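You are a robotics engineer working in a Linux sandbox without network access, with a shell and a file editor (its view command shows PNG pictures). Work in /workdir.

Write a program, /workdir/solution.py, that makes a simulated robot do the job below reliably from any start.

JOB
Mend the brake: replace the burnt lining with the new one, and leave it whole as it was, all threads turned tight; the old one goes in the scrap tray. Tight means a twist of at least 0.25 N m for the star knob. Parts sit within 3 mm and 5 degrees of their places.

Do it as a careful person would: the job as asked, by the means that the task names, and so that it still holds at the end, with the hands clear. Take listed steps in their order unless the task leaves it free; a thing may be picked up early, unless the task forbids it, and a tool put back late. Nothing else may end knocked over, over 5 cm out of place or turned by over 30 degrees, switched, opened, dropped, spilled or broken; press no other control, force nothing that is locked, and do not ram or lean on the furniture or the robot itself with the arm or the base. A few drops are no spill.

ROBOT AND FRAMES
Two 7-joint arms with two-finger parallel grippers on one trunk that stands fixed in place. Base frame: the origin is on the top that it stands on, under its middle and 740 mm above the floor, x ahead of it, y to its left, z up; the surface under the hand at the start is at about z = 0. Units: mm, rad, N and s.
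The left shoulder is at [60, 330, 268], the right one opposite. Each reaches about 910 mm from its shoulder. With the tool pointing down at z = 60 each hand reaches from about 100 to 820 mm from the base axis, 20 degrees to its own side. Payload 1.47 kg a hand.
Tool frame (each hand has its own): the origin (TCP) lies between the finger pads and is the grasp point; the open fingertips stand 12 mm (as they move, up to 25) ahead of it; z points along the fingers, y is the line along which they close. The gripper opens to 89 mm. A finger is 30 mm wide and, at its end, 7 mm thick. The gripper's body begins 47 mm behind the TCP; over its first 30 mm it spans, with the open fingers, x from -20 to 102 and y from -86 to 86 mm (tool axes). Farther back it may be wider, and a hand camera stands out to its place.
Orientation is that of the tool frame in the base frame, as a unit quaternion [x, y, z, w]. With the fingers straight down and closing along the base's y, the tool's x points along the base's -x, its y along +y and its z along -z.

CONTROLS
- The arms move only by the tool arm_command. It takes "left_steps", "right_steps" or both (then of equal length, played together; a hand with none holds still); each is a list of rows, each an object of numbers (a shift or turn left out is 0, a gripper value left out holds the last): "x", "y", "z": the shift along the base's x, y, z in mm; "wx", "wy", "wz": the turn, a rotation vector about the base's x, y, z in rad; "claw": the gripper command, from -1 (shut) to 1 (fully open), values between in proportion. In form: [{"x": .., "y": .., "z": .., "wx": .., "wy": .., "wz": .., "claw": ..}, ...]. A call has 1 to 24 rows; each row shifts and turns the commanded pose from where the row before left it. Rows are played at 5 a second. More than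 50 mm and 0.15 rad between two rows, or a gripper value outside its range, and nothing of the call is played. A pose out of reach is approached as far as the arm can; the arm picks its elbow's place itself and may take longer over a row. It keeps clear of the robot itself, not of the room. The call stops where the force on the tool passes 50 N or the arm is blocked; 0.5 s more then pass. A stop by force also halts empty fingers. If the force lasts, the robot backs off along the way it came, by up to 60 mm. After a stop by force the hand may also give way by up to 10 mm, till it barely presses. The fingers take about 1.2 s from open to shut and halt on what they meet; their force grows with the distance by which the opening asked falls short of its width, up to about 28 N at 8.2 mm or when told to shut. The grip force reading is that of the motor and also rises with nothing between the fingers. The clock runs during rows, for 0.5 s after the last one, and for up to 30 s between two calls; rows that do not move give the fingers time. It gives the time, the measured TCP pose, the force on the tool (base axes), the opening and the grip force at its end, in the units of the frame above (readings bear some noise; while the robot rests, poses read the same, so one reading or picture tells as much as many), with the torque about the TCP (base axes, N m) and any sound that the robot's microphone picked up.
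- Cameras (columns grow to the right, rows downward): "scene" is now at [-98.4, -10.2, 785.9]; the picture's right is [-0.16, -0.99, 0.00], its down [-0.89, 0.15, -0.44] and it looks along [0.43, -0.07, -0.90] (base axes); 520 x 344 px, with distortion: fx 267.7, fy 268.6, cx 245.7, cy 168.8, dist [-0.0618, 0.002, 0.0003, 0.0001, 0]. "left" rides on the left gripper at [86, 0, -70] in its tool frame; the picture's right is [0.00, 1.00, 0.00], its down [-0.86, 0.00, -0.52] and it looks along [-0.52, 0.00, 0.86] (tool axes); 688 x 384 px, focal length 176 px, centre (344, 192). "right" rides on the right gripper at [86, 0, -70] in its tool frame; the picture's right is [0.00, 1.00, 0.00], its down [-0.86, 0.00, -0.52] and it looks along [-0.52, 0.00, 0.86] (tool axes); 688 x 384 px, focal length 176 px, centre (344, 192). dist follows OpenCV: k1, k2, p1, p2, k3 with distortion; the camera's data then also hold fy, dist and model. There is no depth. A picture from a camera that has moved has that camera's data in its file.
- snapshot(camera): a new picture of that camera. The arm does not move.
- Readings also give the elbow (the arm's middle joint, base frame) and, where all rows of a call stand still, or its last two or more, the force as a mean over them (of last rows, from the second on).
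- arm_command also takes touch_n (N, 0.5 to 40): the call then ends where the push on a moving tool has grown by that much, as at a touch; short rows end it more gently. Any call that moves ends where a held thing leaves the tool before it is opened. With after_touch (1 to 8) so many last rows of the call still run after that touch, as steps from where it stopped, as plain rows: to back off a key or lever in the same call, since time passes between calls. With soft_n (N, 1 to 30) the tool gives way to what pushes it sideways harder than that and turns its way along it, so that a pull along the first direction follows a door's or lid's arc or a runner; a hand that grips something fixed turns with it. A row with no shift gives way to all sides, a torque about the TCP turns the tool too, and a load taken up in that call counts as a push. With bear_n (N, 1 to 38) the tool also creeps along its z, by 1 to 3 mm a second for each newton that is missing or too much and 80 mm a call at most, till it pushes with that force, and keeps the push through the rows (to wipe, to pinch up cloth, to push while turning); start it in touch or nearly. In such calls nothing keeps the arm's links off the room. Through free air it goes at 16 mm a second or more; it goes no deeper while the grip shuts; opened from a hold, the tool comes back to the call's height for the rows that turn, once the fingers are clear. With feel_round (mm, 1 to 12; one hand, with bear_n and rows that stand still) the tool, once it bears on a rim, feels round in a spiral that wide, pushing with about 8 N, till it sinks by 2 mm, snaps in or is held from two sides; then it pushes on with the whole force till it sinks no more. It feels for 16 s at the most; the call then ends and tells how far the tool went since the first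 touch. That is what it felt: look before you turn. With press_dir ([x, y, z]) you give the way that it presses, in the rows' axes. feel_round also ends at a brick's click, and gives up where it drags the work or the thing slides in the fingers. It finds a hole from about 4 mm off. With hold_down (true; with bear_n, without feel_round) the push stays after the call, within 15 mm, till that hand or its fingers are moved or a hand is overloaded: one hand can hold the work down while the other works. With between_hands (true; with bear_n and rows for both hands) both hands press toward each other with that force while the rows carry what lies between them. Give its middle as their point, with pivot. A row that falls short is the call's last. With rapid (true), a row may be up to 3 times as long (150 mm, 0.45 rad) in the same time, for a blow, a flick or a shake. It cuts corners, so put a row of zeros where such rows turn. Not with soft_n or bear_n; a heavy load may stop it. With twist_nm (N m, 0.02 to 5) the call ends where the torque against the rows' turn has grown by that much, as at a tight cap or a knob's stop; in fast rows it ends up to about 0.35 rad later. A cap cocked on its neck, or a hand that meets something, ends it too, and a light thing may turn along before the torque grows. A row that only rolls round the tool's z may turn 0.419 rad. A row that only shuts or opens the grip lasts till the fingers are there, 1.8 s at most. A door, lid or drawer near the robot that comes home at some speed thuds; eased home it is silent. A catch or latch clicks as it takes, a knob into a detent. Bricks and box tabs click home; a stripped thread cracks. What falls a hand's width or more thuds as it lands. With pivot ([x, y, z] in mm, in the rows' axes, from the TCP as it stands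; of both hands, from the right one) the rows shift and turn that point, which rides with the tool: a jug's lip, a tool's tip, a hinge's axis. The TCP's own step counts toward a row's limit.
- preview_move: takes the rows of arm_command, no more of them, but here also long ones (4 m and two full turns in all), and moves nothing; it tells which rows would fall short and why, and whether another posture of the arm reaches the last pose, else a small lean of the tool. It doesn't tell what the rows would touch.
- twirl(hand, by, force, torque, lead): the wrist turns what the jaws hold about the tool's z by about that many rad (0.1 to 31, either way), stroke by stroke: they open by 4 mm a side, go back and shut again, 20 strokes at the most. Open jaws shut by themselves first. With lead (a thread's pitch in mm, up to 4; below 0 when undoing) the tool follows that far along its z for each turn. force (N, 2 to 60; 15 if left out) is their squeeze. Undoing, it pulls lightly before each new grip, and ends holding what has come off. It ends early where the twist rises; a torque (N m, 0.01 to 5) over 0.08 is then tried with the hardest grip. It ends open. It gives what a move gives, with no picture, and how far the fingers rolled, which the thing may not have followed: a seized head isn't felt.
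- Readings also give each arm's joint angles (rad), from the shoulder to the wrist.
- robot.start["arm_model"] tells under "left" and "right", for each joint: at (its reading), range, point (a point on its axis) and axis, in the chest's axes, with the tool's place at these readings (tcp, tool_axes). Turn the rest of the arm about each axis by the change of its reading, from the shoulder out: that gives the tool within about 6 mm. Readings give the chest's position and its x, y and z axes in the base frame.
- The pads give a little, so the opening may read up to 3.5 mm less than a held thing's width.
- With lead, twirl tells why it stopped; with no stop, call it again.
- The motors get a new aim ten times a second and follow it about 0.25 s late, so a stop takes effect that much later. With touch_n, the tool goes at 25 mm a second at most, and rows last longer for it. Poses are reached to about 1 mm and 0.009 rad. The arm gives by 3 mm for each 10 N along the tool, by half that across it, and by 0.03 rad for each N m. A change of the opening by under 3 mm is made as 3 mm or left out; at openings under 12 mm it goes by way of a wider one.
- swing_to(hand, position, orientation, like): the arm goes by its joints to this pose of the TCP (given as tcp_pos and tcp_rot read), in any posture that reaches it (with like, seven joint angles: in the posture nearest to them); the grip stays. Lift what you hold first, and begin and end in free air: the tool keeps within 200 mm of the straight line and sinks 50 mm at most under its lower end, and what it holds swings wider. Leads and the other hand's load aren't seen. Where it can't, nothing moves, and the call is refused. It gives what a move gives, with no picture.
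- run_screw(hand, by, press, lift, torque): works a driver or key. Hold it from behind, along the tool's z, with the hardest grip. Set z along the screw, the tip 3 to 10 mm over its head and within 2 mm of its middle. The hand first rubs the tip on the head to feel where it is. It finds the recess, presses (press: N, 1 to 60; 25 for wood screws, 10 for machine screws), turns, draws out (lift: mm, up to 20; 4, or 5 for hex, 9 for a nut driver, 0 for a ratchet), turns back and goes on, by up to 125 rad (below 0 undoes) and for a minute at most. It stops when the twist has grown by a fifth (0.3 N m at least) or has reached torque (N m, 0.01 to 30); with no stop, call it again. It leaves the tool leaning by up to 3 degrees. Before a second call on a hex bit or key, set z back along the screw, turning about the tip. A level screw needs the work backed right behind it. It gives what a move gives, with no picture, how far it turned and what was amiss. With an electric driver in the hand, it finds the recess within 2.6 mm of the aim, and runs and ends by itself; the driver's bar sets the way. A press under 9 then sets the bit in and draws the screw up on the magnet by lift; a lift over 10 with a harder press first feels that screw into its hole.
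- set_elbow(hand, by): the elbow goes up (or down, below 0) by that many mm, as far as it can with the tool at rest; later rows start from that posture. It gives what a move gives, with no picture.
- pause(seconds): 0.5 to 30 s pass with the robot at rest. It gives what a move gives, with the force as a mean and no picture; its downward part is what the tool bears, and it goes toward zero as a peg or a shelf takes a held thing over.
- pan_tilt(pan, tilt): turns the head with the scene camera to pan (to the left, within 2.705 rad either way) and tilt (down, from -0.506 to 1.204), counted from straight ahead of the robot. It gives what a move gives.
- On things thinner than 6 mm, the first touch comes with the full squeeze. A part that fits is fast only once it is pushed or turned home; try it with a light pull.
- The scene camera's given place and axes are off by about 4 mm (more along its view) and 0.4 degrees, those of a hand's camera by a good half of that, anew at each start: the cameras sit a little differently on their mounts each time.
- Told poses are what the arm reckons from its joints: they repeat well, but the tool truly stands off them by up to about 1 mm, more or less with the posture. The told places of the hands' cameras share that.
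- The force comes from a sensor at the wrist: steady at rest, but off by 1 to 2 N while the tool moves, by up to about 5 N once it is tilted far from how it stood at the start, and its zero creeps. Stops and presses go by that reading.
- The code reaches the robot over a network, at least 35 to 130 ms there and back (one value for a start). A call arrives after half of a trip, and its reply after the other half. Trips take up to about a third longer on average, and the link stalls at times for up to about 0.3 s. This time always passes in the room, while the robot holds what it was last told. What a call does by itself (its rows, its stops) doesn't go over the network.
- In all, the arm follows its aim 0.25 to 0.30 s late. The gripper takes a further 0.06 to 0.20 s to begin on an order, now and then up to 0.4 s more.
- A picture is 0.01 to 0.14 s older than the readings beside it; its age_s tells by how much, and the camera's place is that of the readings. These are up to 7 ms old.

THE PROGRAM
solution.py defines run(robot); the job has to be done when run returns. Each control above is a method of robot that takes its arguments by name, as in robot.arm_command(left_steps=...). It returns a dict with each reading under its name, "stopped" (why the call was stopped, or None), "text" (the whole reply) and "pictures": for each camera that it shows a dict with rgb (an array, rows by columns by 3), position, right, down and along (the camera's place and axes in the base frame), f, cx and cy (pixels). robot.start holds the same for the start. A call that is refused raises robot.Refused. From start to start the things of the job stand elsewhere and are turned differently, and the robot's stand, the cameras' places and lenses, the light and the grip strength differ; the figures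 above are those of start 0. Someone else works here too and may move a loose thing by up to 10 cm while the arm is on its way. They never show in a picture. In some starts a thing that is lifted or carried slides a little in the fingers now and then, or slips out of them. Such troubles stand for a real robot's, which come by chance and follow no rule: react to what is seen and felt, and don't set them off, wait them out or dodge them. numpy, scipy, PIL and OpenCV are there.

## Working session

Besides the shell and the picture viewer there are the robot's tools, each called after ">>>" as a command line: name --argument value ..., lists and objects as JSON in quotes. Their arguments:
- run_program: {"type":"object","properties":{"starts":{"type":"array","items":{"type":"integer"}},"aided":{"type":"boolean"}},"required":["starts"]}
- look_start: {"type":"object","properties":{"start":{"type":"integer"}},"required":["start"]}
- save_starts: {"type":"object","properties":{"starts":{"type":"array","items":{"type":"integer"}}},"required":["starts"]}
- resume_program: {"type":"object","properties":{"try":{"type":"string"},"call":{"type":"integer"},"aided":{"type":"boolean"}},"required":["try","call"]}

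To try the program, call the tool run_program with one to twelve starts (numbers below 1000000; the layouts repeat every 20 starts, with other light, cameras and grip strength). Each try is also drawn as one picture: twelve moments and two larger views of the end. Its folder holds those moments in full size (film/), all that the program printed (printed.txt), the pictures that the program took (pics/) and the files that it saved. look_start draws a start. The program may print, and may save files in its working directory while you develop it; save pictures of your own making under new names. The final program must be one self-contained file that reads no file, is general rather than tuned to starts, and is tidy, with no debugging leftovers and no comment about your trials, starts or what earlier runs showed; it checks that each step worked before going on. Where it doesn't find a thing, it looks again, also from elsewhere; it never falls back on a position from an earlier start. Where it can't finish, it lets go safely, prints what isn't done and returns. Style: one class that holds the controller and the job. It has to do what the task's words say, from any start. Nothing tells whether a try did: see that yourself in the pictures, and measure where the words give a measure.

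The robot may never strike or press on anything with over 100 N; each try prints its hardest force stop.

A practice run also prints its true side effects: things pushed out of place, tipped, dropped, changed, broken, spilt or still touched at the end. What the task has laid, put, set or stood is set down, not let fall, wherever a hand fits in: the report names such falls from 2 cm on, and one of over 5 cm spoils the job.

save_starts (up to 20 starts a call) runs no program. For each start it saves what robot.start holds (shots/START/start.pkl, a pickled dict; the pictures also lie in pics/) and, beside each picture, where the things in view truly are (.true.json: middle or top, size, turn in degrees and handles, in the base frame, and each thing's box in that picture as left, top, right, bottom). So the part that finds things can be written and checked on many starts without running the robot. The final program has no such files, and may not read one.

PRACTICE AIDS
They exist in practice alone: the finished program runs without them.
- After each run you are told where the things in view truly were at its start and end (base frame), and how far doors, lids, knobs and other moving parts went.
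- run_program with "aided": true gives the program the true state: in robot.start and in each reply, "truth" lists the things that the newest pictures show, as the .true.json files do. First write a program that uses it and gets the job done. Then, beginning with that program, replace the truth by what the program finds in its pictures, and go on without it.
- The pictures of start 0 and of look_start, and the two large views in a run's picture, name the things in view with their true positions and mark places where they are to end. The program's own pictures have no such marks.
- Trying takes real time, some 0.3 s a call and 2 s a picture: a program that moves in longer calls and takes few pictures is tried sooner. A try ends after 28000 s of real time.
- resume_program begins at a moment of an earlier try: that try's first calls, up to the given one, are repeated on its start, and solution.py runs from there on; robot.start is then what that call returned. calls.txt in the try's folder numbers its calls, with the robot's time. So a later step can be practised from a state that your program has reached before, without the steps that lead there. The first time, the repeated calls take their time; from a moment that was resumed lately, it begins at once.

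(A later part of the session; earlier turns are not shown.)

View /workdir/tmp/m0.png

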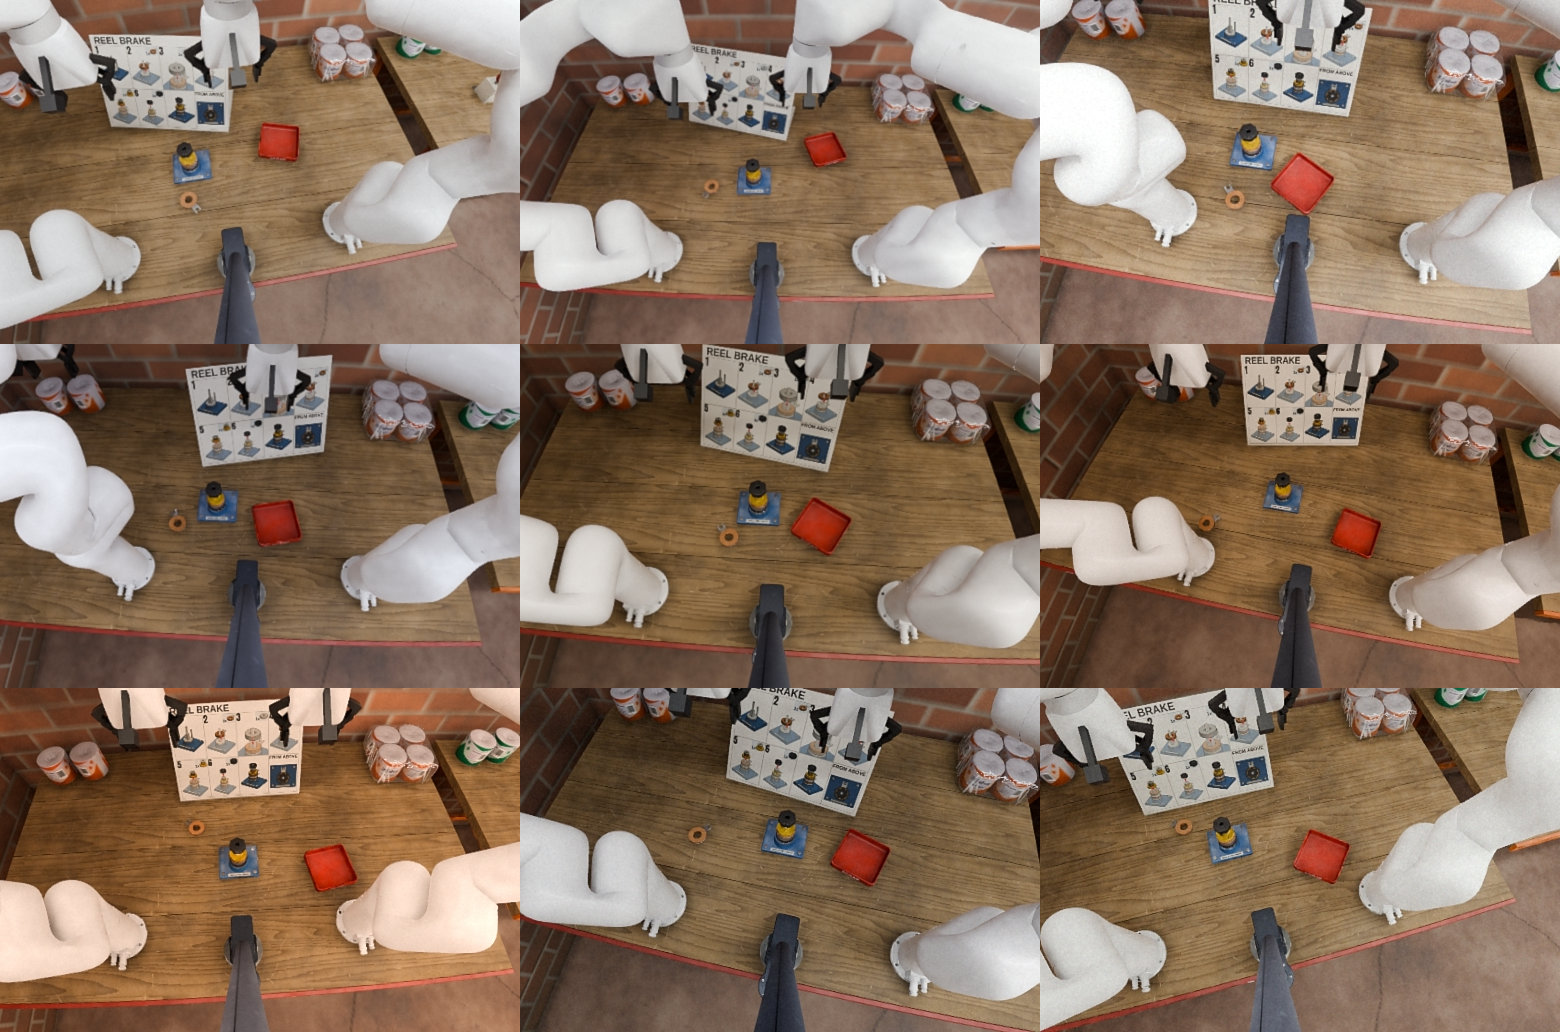

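View /workdir/tmp/m1.png

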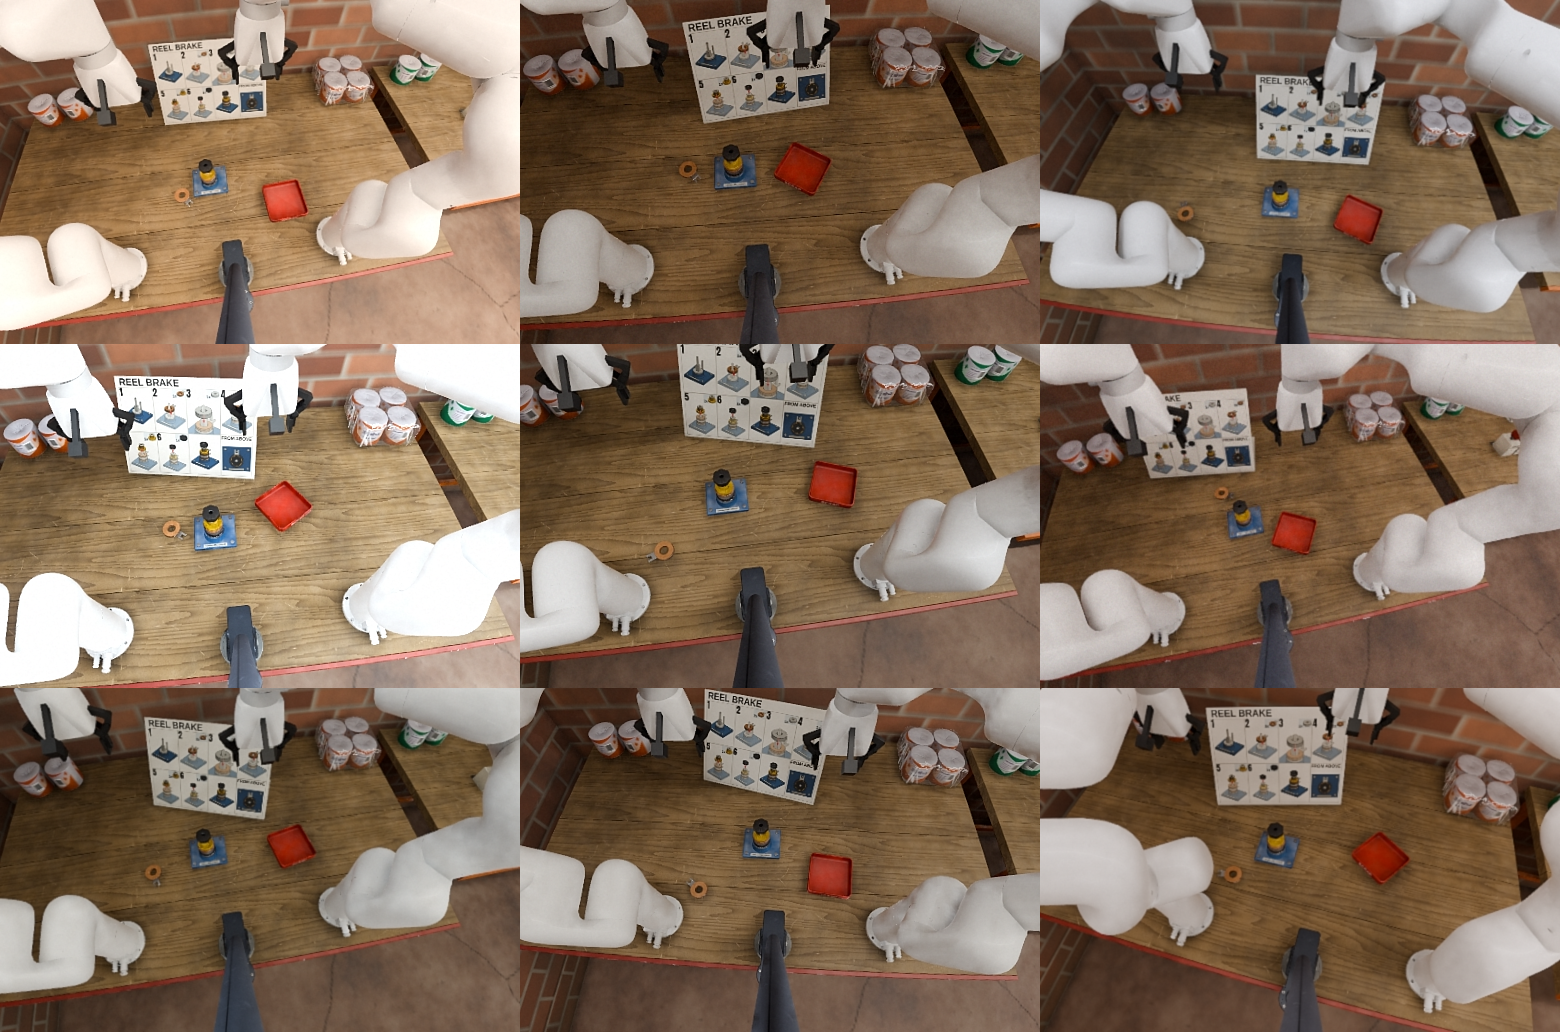

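```bash
cd /workdir; cat > lib_explore.py <<'EOF'
import numpy as np, cv2, pickle
from scipy.spatial.transform import Rotation as Rot
DOWN = Rot.from_quat([0,1,0,0])
def down(yaw=0., pitch=0.):
    return Rot.from_euler('z',yaw)*Rot.from_euler('y',pitch)*DOWN
class Ex:
    def __init__(s, robot):
        s.r=robot; s.last=robot.start; s.n=0
    def pose(s,h):
        return np.array(s.last[h+'_tcp_pos']), Rot.from_quat(s.last[h+'_tcp_rot'])
    def cmd(s,h,rows,**k):
        s.last=s.r.arm_command(**{h+'_steps':rows},**k)
        if s.last['stopped']: print('stopped',s.last['stopped'])
        return s.last
    def move(s,h,p,R=None,claw=None,step=40,**k):
        p0,R0=s.pose(h)
        R=R0 if R is None else R
        d=np.array(p,float)-p0; w=(R*R0.inv()).as_rotvec()
        n=int(max(1,np.ceil(np.linalg.norm(d)/step),np.ceil(np.linalg.norm(w)/0.14)))
        row=dict(zip(['x','y','z','wx','wy','wz'],map(float,np.r_[d,w]/n)))
        if claw is not None: row['claw']=claw
        while n>0:
            m=min(n,24); s.cmd(h,[dict(row) for _ in range(m)],**k); n-=m
            if s.last['stopped']: break
        return s.last
    def snap(s,c,name):
        r=s.r.snapshot(camera=c)
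        p=r['pictures'][c]
        pickle.dump(dict(pic=p,truth=r.get('truth'),read={k:v for k,v in r.items() if k not in('pictures','truth')}),open(name+'.pkl','wb'))
        return p
    def show(s,h,tag=''):
        l=s.last
        print(tag,l['clock'],l[h+'_tcp_pos'],np.round(np.degrees((Rot.from_quat(l[h+'_tcp_rot'])*DOWN.inv()).as_rotvec()),1),'F',l[h+'_wrist_force'],'T',l[h+'_wrist_torque'],'gap',l[h+'_finger_gap'],l[h+'_grasp_force'],'j',l[h+'_joint angles'],l['stopped'])
EOF
cat lib_explore.py > solution.py; cat >> solution.py <<'EOF'

def run(robot):
    e=Ex(robot)
    print(robot.start.keys())
    print([m for m in dir(robot) if not m.startswith('_')])
    e.move('right',[300,-300,370]); print(e.last['text']); print(e.last.keys(), e.last['pictures'].keys())
    h='left'
    # leaflet
    for i,(p,pit) in enumerate([([420,180,300],-0.3),([470,260,230],-0.35),([450,60,230],-0.35),([440,260,150],-0.3),([420,60,170],-0.3)]):
        if i==4: e.move(h,[430,260,200])
        if i==4: e.move(h,[430,60,200])
        e.move(h,p,down(-0.22,pit)); e.show(h,'leaf'); e.snap(h,f'leaf{i}')
    e.move(h,[330,100,220],down())
    e.snap('scene','sc')
    for i,(p,yaw) in enumerate([([330,100,170],0),([390,100,160],0),([310,100,150],0),([310,100,150],-1.57),([310,100,150],1.0)]):
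        e.move(h,p,down(yaw)); e.show(h,'brake'); e.snap(h,f'br{i}')
EOF
```

```text
(no output)
```

>>> run_program --starts '[0]' --aided true

```text
start 0: the program ran to its end; ended at 27 s after 25 calls; force stops 0; side effects: none; picture: runs/002_start0/film.png
truly, at the start (base frame, mm): lining middle [195.0, 112.0, 6.0], turned 125.0 degrees; brake disc middle [310.0, 100.0, 58.0], turned -90.0 degrees; lining middle [322.0, 100.0, 69.0], turned -90.0 degrees; spring plate middle [310.0, 100.0, 91.0], turned -90.0 degrees; star knob middle [310.0, 100.0, 119.0], turned -90.0 degrees; burnt lining middle [322.0, 100.0, 46.0], turned -90.0 degrees; scrap top [358.0, -197.0, 4.0], turned -107.0 degrees; scrap tray middle [358.0, -197.0, 13.0], turned -107.0 degrees; brake leaflet middle [572.0, 149.0, 133.0], turned -103.0 degrees
truly, at the end (base frame, mm): lining middle [195.0, 112.0, 6.0], turned 125.0 degrees; brake disc middle [310.0, 100.0, 58.0], turned -90.0 degrees; lining middle [322.0, 100.0, 69.0], turned -90.0 degrees; spring plate middle [310.0, 100.0, 91.0], turned -90.0 degrees; star knob middle [310.0, 100.0, 119.0], turned -90.0 degrees; burnt lining middle [322.0, 100.0, 46.0], turned -90.0 degrees; scrap top [358.0, -197.0, 4.0], turned -107.0 degrees; brake leaflet middle [572.0, 149.0, 133.0], turned -103.0 degrees; scrap tray middle [358.0, -197.0, 13.0], turned -107.0 degrees
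ht_wrist_torque: [-0.01, 0.01, 0.0]
right_finger_gap: 88.8
right_grasp_force: 0.1
right_joint angles: [0.6, -0.827, -0.264, 2.269, -0.192, 1.682, -2.742]
right_elbow: [-82.0, -444.2, 504.1]
right joints allow a turn about the tool's z of: [6.283, -1.92]
chest position: [0.0, -0.0, 267.9]
chest axes: [[1.0, -0.0001, 0.0], [0.0001, 1.0, 0.0], [0.0, 0.0, 1.0]]
head pan, tilt: [-0.164, 1.117]
dict_keys(['stopped', 'text', 'clock', 'left_tcp_pos', 'left_tcp_rot', 'left_wrist_force', 'left_wrist_torque', 'left_finger_gap', 'left_grasp_force', 'left_joint angles', 'left_elbow', 'right_tcp_pos', 'right_tcp_rot', 'right_wrist_force', 'right_wrist_torque', 'right_finger_gap', 'right_grasp_force', 'right_joint angles', 'right_elbow', "right joints allow a turn about the tool's z of", 'chest position', 'chest axes', 'head pan, tilt', 'truth', 'pictures']) dict_keys([])
leaf 3.6 [419.8, 180.6, 299.8] [ -1.8 -16.8 -12.6] F [0.2, 0.2, 0.2] T [-0.03, 0.04, -0.02] gap 88.8 0.0 j [1.204, -0.672, -0.614, 2.388, -0.555, 1.105, -2.515] None
leaf 4.9 [470.3, 259.7, 229.9] [ -2.3 -20.2 -12.5] F [0.1, 0.1, 0.6] T [0.0, 0.06, -0.01] gap 88.8 0.0 j [1.134, -0.667, -0.895, 2.515, -0.733, 0.826, -2.655] None
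leaf 6.8 [449.6, 59.5, 229.8] [ -2.1 -20.2 -12.3] F [0.4, -0.1, 0.5] T [0.03, 0.1, 0.01] gap 88.8 0.1 j [1.412, -0.246, -0.724, 2.328, -0.487, 0.735, -2.361] None
leaf 8.7 [440.0, 260.0, 150.8] [ -2.3 -17.2 -12.7] F [0.2, 0.0, 0.4] T [0.01, 0.06, 0.01] gap 88.8 0.0 j [1.108, -0.572, -0.991, 2.683, -0.799, 0.625, -2.616] None
leaf 14.0 [419.7, 58.2, 169.8] [ -2.  -16.9 -12.6] F [0.2, 0.0, 0.4] T [0.0, 0.08, 0.0] gap 88.8 0.1 j [1.396, -0.183, -0.709, 2.454, -0.447, 0.604, -2.342] None
brake 16.4 [329.5, 100.2, 169.2] [0.  0.7 0. ] F [-0.5, 0.2, -0.1] T [-0.01, -0.05, -0.01] gap 88.8 0.0 j [1.408, -0.394, -0.679, 2.524, -0.29, 0.962, -2.203] None
brake 17.5 [390.3, 99.7, 160.7] [-0.1 -0.1 -0.1] F [-0.1, -0.2, 0.1] T [0.03, -0.01, 0.0] gap 88.8 0.0 j [1.436, -0.197, -0.81, 2.393, -0.183, 0.89, -2.391] None
brake 18.8 [309.7, 99.7, 149.8] [-0.2 -0.3  0. ] F [0.1, 0.0, 0.0] T [-0.01, 0.02, 0.01] gap 88.8 0.0 j [1.41, -0.422, -0.656, 2.613, -0.332, 0.89, -2.133] None
brake 21.9 [309.8, 99.4, 149.4] [  0.    0.  -89.8] F [0.2, -0.2, 0.1] T [0.02, 0.03, 0.0] gap 88.8 0.0 j [2.234, -1.339, -1.196, 2.505, -1.134, 1.599, -3.061] None
brake 26.5 [310.4, 99.9, 149.5] [ 0.4  0.5 57.5] F [0.2, -0.1, 0.1] T [0.02, 0.01, 0.0] gap 88.8 0.0 j [2.016, -0.88, -1.166, 2.541, -0.85, 1.21, -0.714] None
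```

```bash
cd /workdir; ls -R runs/002_start0; cat runs/002_start0/printed.txt | head -40; cat runs/002_start0/calls.txt
```

```text
runs/002_start0:
br0.pkl
br1.pkl
br2.pkl
br3.pkl
br4.pkl
calls.txt
film
film.png
leaf0.pkl
leaf1.pkl
leaf2.pkl
leaf3.pkl
leaf4.pkl
pics
printed.txt
sc.pkl
solution.py

runs/002_start0/film:
00_0s.png
01_0s.png
02_7s.png
03_7s.png
04_12s.png
05_12s.png
06_15s.png
07_15s.png
08_22s.png
09_22s.png
10_27s.png
11_27s.png

runs/002_start0/pics:
000_left.json
000_left.png
000_right.json
000_right.png
000_scene.json
000_scene.png
003_left.json
003_left.png
005_left.json
005_left.png
008_left.json
008_left.png
010_left.json
010_left.png
015_left.json
015_left.png
017_scene.json
017_scene.png
019_left.json
019_left.png
021_left.json
021_left.png
023_left.json
023_left.png
026_left.json
026_left.png
028_left.json
028_left.png
dict_keys(['stopped', 'text', 'clock', 'left_tcp_pos', 'left_tcp_rot', 'left_wrist_force', 'left_wrist_torque', 'left_finger_gap', 'left_grasp_force', 'left_joint angles', 'left_elbow', 'right_tcp_pos', 'right_tcp_rot', 'right_wrist_force', 'right_wrist_torque', 'right_finger_gap', 'right_grasp_force', 'right_joint angles', 'right_elbow', 'chest position', 'chest axes', 'head pan, tilt', 'truth', 'pictures', 'arm_model'])
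['Refused', 'start']
clock: 2.1
left_tcp_pos: [307.4, 242.8, 383.5]
left_tcp_rot: [0.0, 1.0, 0.0, 0.0]
left_wrist_force: [0.0, 0.0, -0.1]
left_wrist_torque: [0.0, 0.0, 0.0]
left_finger_gap: 88.8
left_grasp_force: 0.1
left_joint angles: [1.121, -0.824, -0.431, 2.176, -0.316, 1.733, -2.377]
left_elbow: [-0.0, 504.0, 502.0]
right_tcp_pos: [299.6, -299.7, 370.1]
right_tcp_rot: [0.001, 1.0, 0.001, -0.001]
right_wrist_force: [0.0, 0.1, 0.1]
right_wrist_torque: [-0.01, 0.01, 0.0]
right_finger_gap: 88.8
right_grasp_force: 0.1
right_joint angles: [0.6, -0.827, -0.264, 2.269, -0.192, 1.682, -2.742]
right_elbow: [-82.0, -444.2, 504.1]
right joints allow a turn about the tool's z of: [6.283, -1.92]
chest position: [0.0, -0.0, 267.9]
chest axes: [[1.0, -0.0001, 0.0], [0.0001, 1.0, 0.0], [0.0, 0.0, 1.0]]
head pan, tilt: [-0.164, 1.117]
dict_keys(['stopped', 'text', 'clock', 'left_tcp_pos', 'left_tcp_rot', 'left_wrist_force', 'left_wrist_torque', 'left_finger_gap', 'left_grasp_force', 'left_joint angles', 'left_elbow', 'right_tcp_pos', 'right_tcp_rot', 'right_wrist_force', 'right_wrist_torque', 'right_finger_gap', 'right_grasp_force', 'right_joint angles', 'right_elbow', "right joints allow a turn about the tool's z of", 'chest position', 'chest axes', 'head pan, tilt', 'truth', 'pictures']) dict_keys([])
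leaf 3.6 [419.8, 180.6, 299.8] [ -1.8 -16.8 -12.6] F [0.2, 0.2, 0.2] T [-0.03, 0.04, -0.02] gap 88.8 0.0 j [1.204, -0.672, -0.614, 2.388, -0.555, 1.105, -2.515] None
leaf 4.9 [470.3, 259.7, 229.9] [ -2.3 -20.2 -12.5] F [0.1, 0.1, 0.6] T [0.0, 0.06, -0.01] gap 88.8 0.0 j [1.134, -0.667, -0.895, 2.515, -0.733, 0.826, -2.655] None
leaf 6.8 [449.6, 59.5, 229.8] [ -2.1 -20.2 -12.3] F [0.4, -0.1, 0.5] T [0.03, 0.1, 0.01] gap 88.8 0.1 j [1.412, -0.246, -0.724, 2.328, -0.487, 0.735, -2.361] None
leaf 8.7 [440.0, 260.0, 150.8] [ -2.3 -17.2 -12.7] F [0.2, 0.0, 0.4] T [0.01, 0.06, 0.01] gap 88.8 0.0 j [1.108, -0.572, -0.991, 2.683, -0.799, 0.625, -2.616] None
leaf 14.0 [419.7, 58.2, 169.8] [ -2.  -16.9 -12.6] F [0.2, 0.0, 0.4] T [0.0, 0.08, 0.0] gap 88.8 0.1 j [1.396, -0.183, -0.709, 2.454, -0.447, 0.604, -2.342] None
brake 16.4 [329.5, 100.2, 169.2] [0.  0.7 0. ] F [-0.5, 0.2, -0.1] T [-0.01, -0.05, -0.01] gap 88.8 0.0 j [1.408, -0.394, -0.679, 2.524, -0.29, 0.962, -2.203] None
brake 17.5 [390.3, 99.7, 160.7] [-0.1 -0.1 -0.1] F [-0.1, -0.2, 0.1] T [0.03, -0.01, 0.0] gap 88.8 0.0 j [1.436, -0.197, -0.81, 2.393, -0.183, 0.89, -2.391] None
brake 18.8 [309.7, 99.7, 149.8] [-0.2 -0.3  0. ] F [0.1, 0.0, 0.0] T [-0.01, 0.02, 0.01] gap 88.8 0.0 j [1.41, -0.422, -0.656, 2.613, -0.332, 0.89, -2.133] None
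brake 21.9 [309.8, 99.4, 149.4] [  0.    0.  -89.8] F [0.2, -0.2, 0.1] T [0.02, 0.03, 0.0] gap 88.8 0.0 j [2.234, -1.339, -1.196, 2.505, -1.134, 1.599, -3.061] None
brake 26.5 [310.4, 99.9, 149.5] [ 0.4  0.5 57.5] F [0.2, -0.1, 0.1] T [0.02, 0.01, 0.0] gap 88.8 0.0 j [2.016, -0.88, -1.166, 2.541, -0.85, 1.21, -0.714] None
1 2.1 s arm_command
2 3.6 s arm_command
3 3.6 s snapshot
4 4.9 s arm_command
5 5.0 s snapshot
6 6.8 s arm_command
7 6.9 s snapshot
8 8.7 s arm_command
9 8.8 s snapshot
10 9.8 s arm_command
11 12.4 s arm_command
12 14.0 s arm_command
13 14.1 s snapshot
14 15.3 s arm_command
15 15.4 s snapshot
16 16.4 s arm_command
17 16.5 s snapshot
18 17.5 s arm_command
19 17.6 s snapshot
20 18.8 s arm_command
21 18.9 s snapshot
22 21.9 s arm_command
23 22.0 s snapshot
24 26.5 s arm_command
25 26.5 s snapshot
```

```bash
cd /workdir; python3 -c "
import pickle,numpy as np,cv2
L=[pickle.load(open(f'runs/002_start0/leaf{i}.pkl','rb'))['pic']['rgb'][::-1,::-1] for i in range(5)]
cv2.imwrite('tmp/a.png',cv2.resize(np.vstack([np.hstack(L[0:2]),np.hstack(L[2:4])]),None,fx=1.4,fy=1.4,interpolation=cv2.INTER_CUBIC)[:,:,::-1])
B=[pickle.load(open(f'runs/002_start0/br{i}.pkl','rb'))['pic']['rgb'][::-1,::-1] for i in range(5)]+[L[4]]
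cv2.imwrite('tmp/b.png',np.vstack([np.hstack(B[0:2]),np.hstack(B[2:4]),np.hstack(B[4:6])])[:,:,::-1])
"
```

```text
(no output)
```

View /workdir/tmp/a.png

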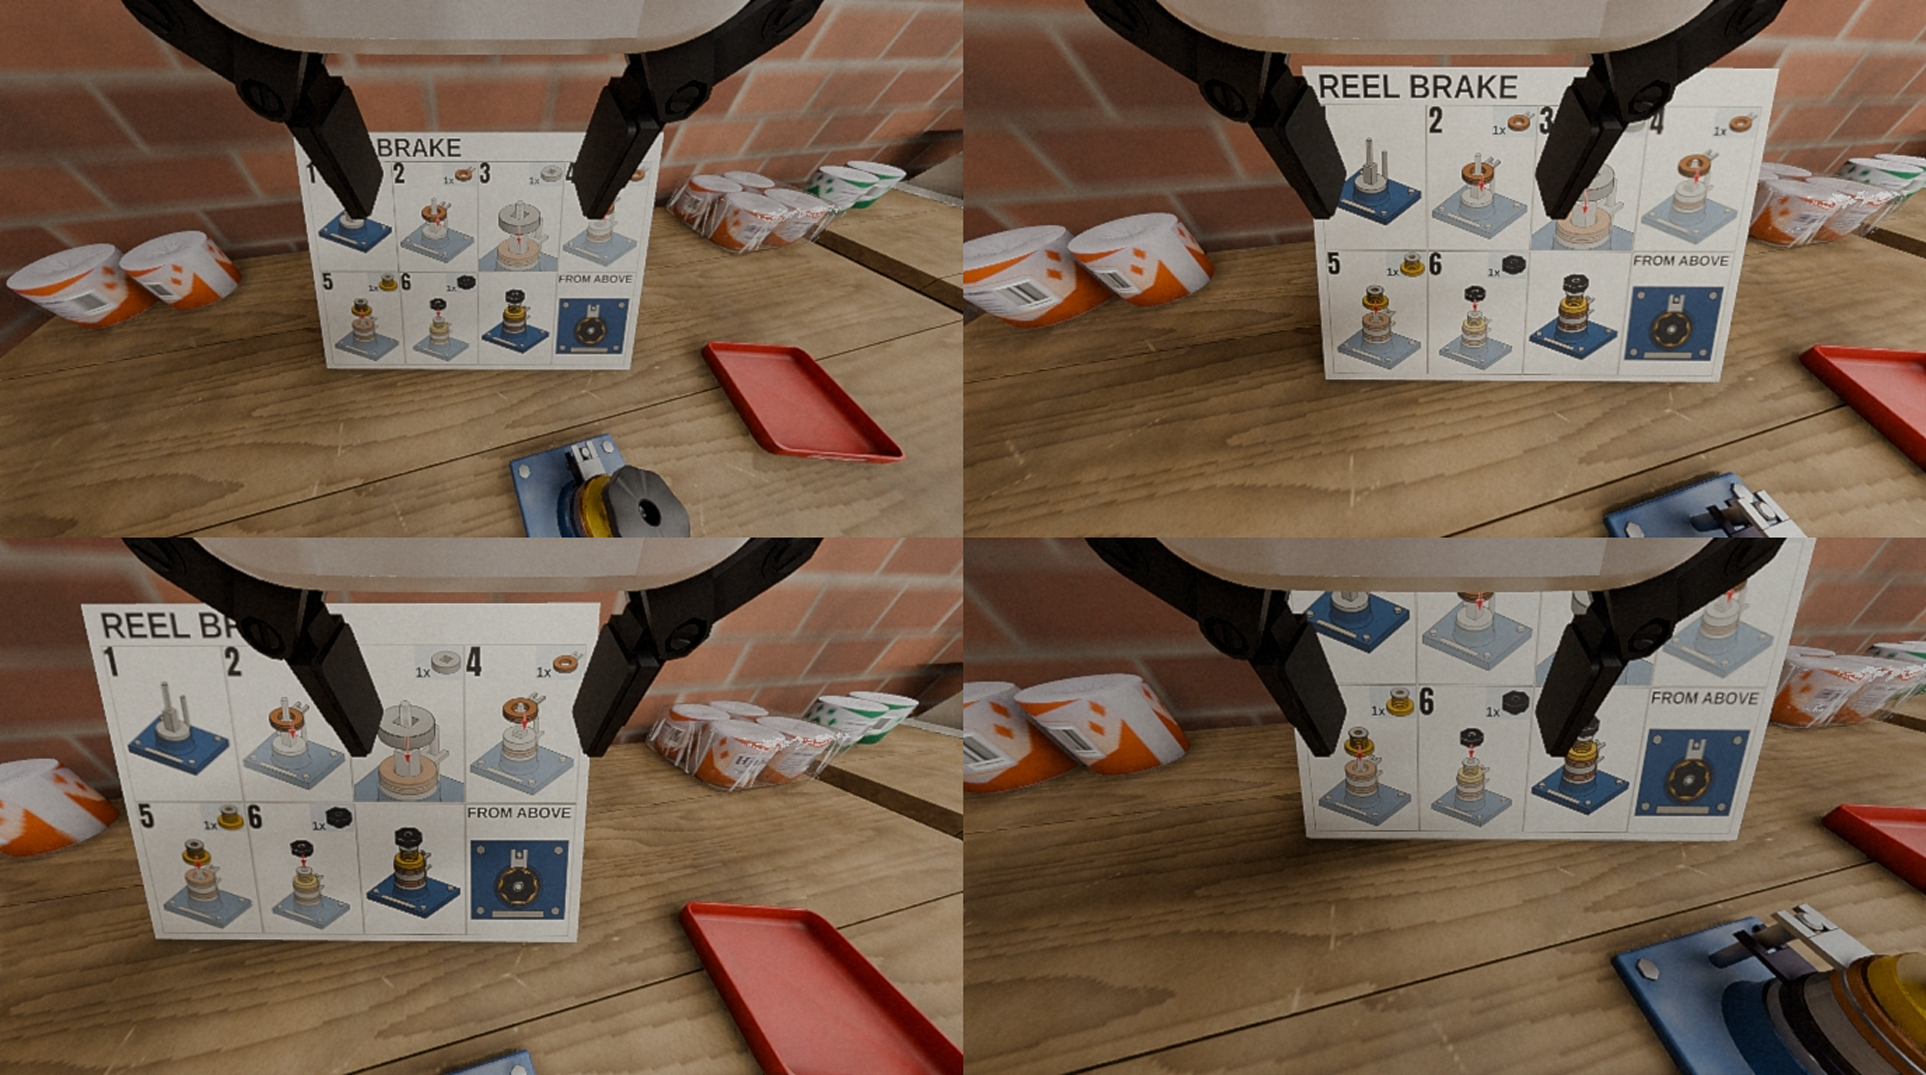

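View /workdir/tmp/b.png

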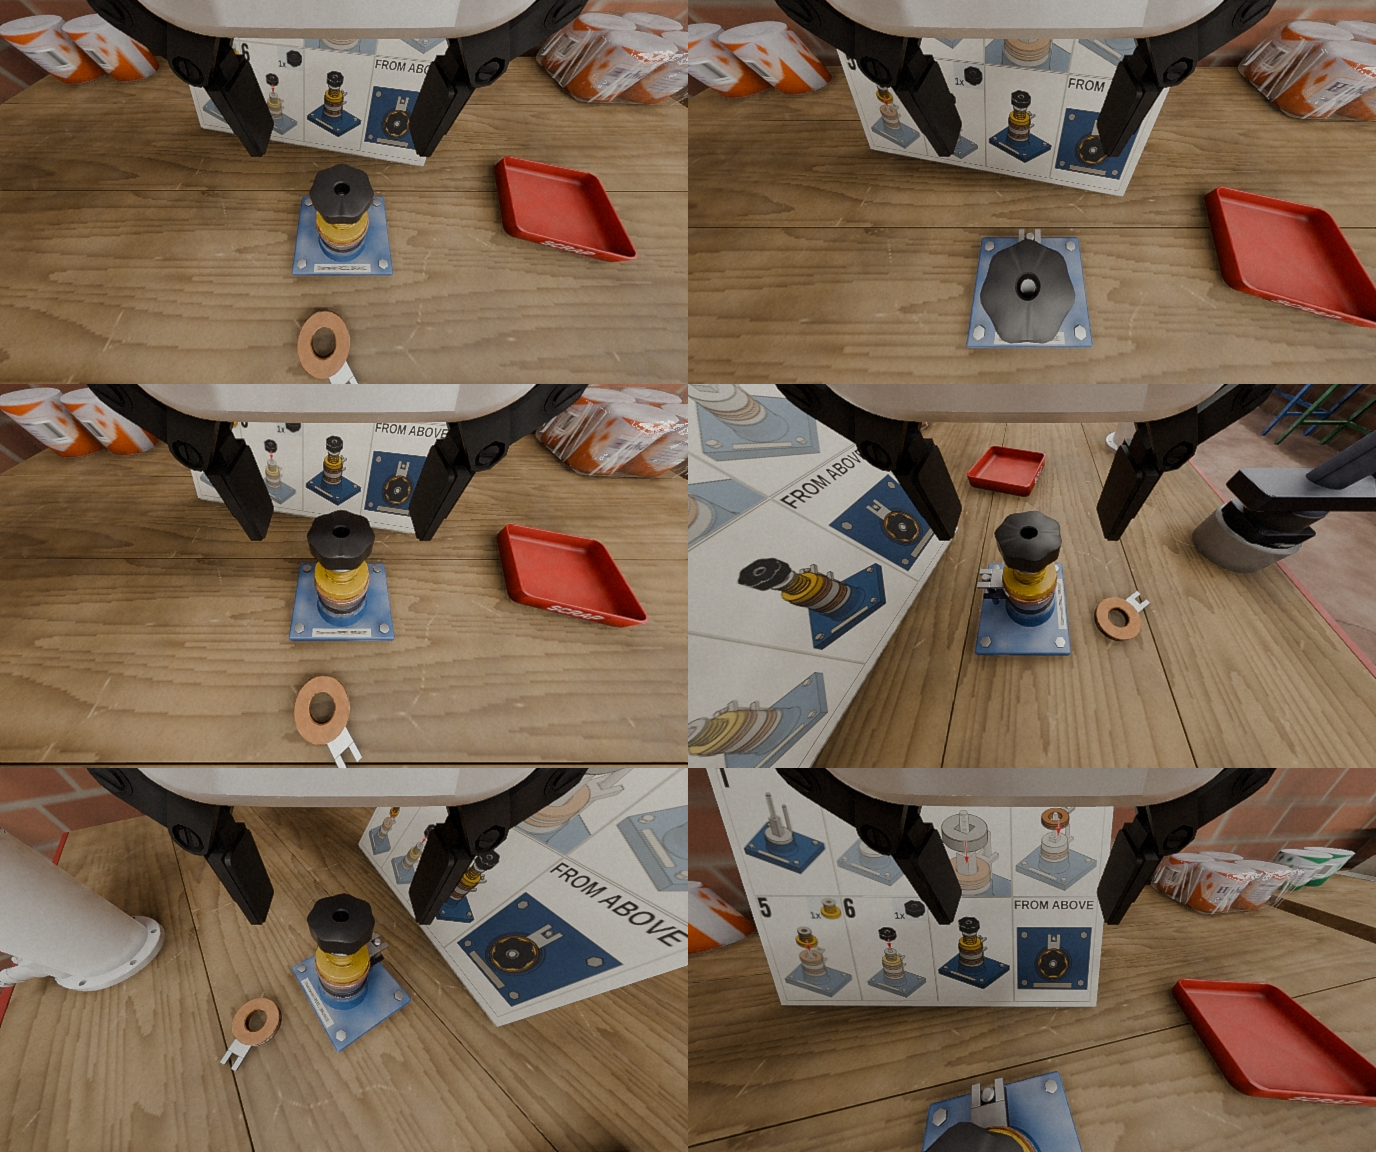

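```bash
cd /workdir; cat lib_explore.py > solution.py; cat >> solution.py <<'EOF'

def cam_pose(campos, yaw, pitch):
    R=down(yaw,pitch)
    return np.array(campos)-R.apply([86,0,-70]), R
def run(robot):
    e=Ex(robot)
    e.move('right',[300,-300,370])
    h='left'
    i=0
    for p,yaw,pit in [([500,200,260],-0.22,-0.1),([490,110,260],-0.22,-0.1),([460,210,160],-0.22,-0.1),([480,300,260],-0.22,-0.1)]:
        e.move(h,p,down(yaw,pit)); e.show(h,'leaf'); e.snap(h,f'leaf{i}'); i+=1
    e.move(h,[300,250,220],down(-1.0))
    i=0
    for p,yaw,pit in [([310,100,110],-1.57,0),([310,100,75],-1.57,0),([310,125,40],-1.57,0)]:
        if i==0:
            e.move(h,[310,100,200],down(yaw))
            p=[310,100,125]
        if i==1: p=[310,100,105]
        if i==2:
            e.move(h,[310,100,200]); e.move(h,[310,230,200]); p=[310,170,110]; pit=-0.5
        e.move(h,p,down(yaw,pit)); e.show(h,'brake'); e.snap(h,f'br{i}'); i+=1
    e.move(h,[310,170,200],down(-1.57))
    e.move(h,[200,130,200],down(-1.57))
    e.move(h,[195,60,40],down(-1.57)); e.show(h,'lin'); e.snap(h,'br3')
    e.move(h,[195,112,25],down(-1.57)); e.show(h,'lin'); e.snap(h,'br4')
EOF
```

```text
(no output)
```

>>> run_program --starts '[0]' --aided true

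```text
start 0: the program ran to its end; ended at 23 s after 25 calls; force stops 0; side effects: none; picture: runs/003_start0/film.png
truly, at the start (base frame, mm): lining middle [195.0, 112.0, 6.0], turned 125.0 degrees; brake disc middle [310.0, 100.0, 58.0], turned -90.0 degrees; lining middle [322.0, 100.0, 69.0], turned -90.0 degrees; spring plate middle [310.0, 100.0, 91.0], turned -90.0 degrees; star knob middle [310.0, 100.0, 119.0], turned -90.0 degrees; burnt lining middle [322.0, 100.0, 46.0], turned -90.0 degrees; scrap top [358.0, -197.0, 4.0], turned -107.0 degrees; scrap tray middle [358.0, -197.0, 13.0], turned -107.0 degrees; brake leaflet middle [572.0, 149.0, 133.0], turned -103.0 degrees
truly, at the end (base frame, mm): lining middle [195.0, 112.0, 6.0], turned 125.0 degrees; brake disc middle [310.0, 100.0, 58.0], turned -90.0 degrees; lining middle [322.0, 100.0, 69.0], turned -90.0 degrees; spring plate middle [310.0, 100.0, 91.0], turned -90.0 degrees; star knob middle [310.0, 100.0, 119.0], turned -90.0 degrees; burnt lining middle [322.0, 100.0, 46.0], turned -90.0 degrees; scrap top [358.0, -197.0, 4.0], turned -107.0 degrees; scrap tray middle [358.0, -197.0, 13.0], turned -107.0 degrees; brake leaflet middle [572.0, 149.0, 133.0], turned -103.0 degrees
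leaf 4.0 [500.2, 200.8, 260.5] [ -0.7  -5.5 -12.5] F [0.4, 0.1, 0.7] T [-0.01, 0.06, 0.0] gap 88.8 0.0 j [1.414, -0.271, -1.035, 2.107, -0.278, 1.093, -2.859] None
leaf 5.3 [489.8, 110.0, 259.2] [ -0.6  -6.1 -12.4] F [0.2, 0.0, 0.2] T [-0.01, 0.03, 0.0] gap 88.8 0.0 j [1.503, -0.096, -0.984, 2.035, -0.129, 1.063, -2.786] None
leaf 6.8 [459.1, 209.0, 160.1] [ -0.7  -5.6 -12.6] F [-0.1, -0.2, 0.2] T [0.02, 0.01, 0.01] gap 88.8 0.1 j [1.365, -0.297, -1.045, 2.426, -0.372, 0.799, -2.786] None
leaf 8.3 [480.2, 300.5, 259.5] [ -0.8  -5.6 -12.6] F [0.1, -0.1, 0.0] T [0.02, 0.01, 0.01] gap 88.8 0.2 j [1.194, -0.499, -0.974, 2.22, -0.45, 1.15, -2.929] None
brake 12.8 [309.6, 100.2, 125.1] [ -0.1  -0.1 -90. ] F [0.0, 0.2, 0.2] T [-0.02, 0.01, 0.01] gap 88.8 0.1 j [2.241, -1.407, -1.258, 2.534, -1.222, 1.606, -3.046] None
brake 13.8 [310.6, 100.5, 105.5] [ -0.3  -0.1 -90. ] F [0.3, -0.4, 0.1] T [0.05, 0.04, 0.01] gap 88.8 0.1 j [2.236, -1.41, -1.319, 2.552, -1.271, 1.571, -3.046] None
brake 17.3 [309.5, 227.8, 197.7] [ -0.8  -0.4 -90. ] F [0.0, -0.1, 0.2] T [0.02, 0.03, 0.0] gap 88.8 0.1 j [2.239, -2.014, -0.778, 2.552, -1.131, 2.354, -3.061] None
lin 21.4 [195.8, 60.2, 39.7] [  0.    0.5 -89.8] F [-0.2, -0.3, 0.0] T [0.03, 0.0, 0.01] gap 88.8 0.1 j [2.506, -1.689, -1.494, 2.704, -1.545, 1.714, -2.642] None
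lin 22.6 [194.6, 111.1, 25.9] [  0.1  -0.4 -89.8] F [0.2, -0.4, 0.1] T [0.04, 0.01, 0.01] gap 88.8 0.1 j [2.238, -1.632, -1.553, 2.869, -1.578, 1.634, -2.745] None
```

```bash
cd /workdir; python3 -c "
import pickle,numpy as np,cv2
L=[pickle.load(open(f'runs/003_start0/leaf{i}.pkl','rb'))['pic']['rgb'][::-1,::-1][30:330,130:560] for i in range(4)]
cv2.imwrite('tmp/a.png',cv2.resize(np.vstack([np.hstack(L[0:2]),np.hstack(L[2:4])]),None,fx=2,fy=2,interpolation=cv2.INTER_CUBIC)[:,:,::-1])
B=[pickle.load(open(f'runs/003_start0/br{i}.pkl','rb'))['pic']['rgb'][::-1,::-1][60:310,230:460] for i in [0,1,3,4]]
cv2.imwrite('tmp/b.png',cv2.resize(np.vstack([np.hstack(B[0:2]),np.hstack(B[2:4])]),None,fx=3,fy=3,interpolation=cv2.INTER_CUBIC)[:,:,::-1])
"
```

```text
(no output)
```

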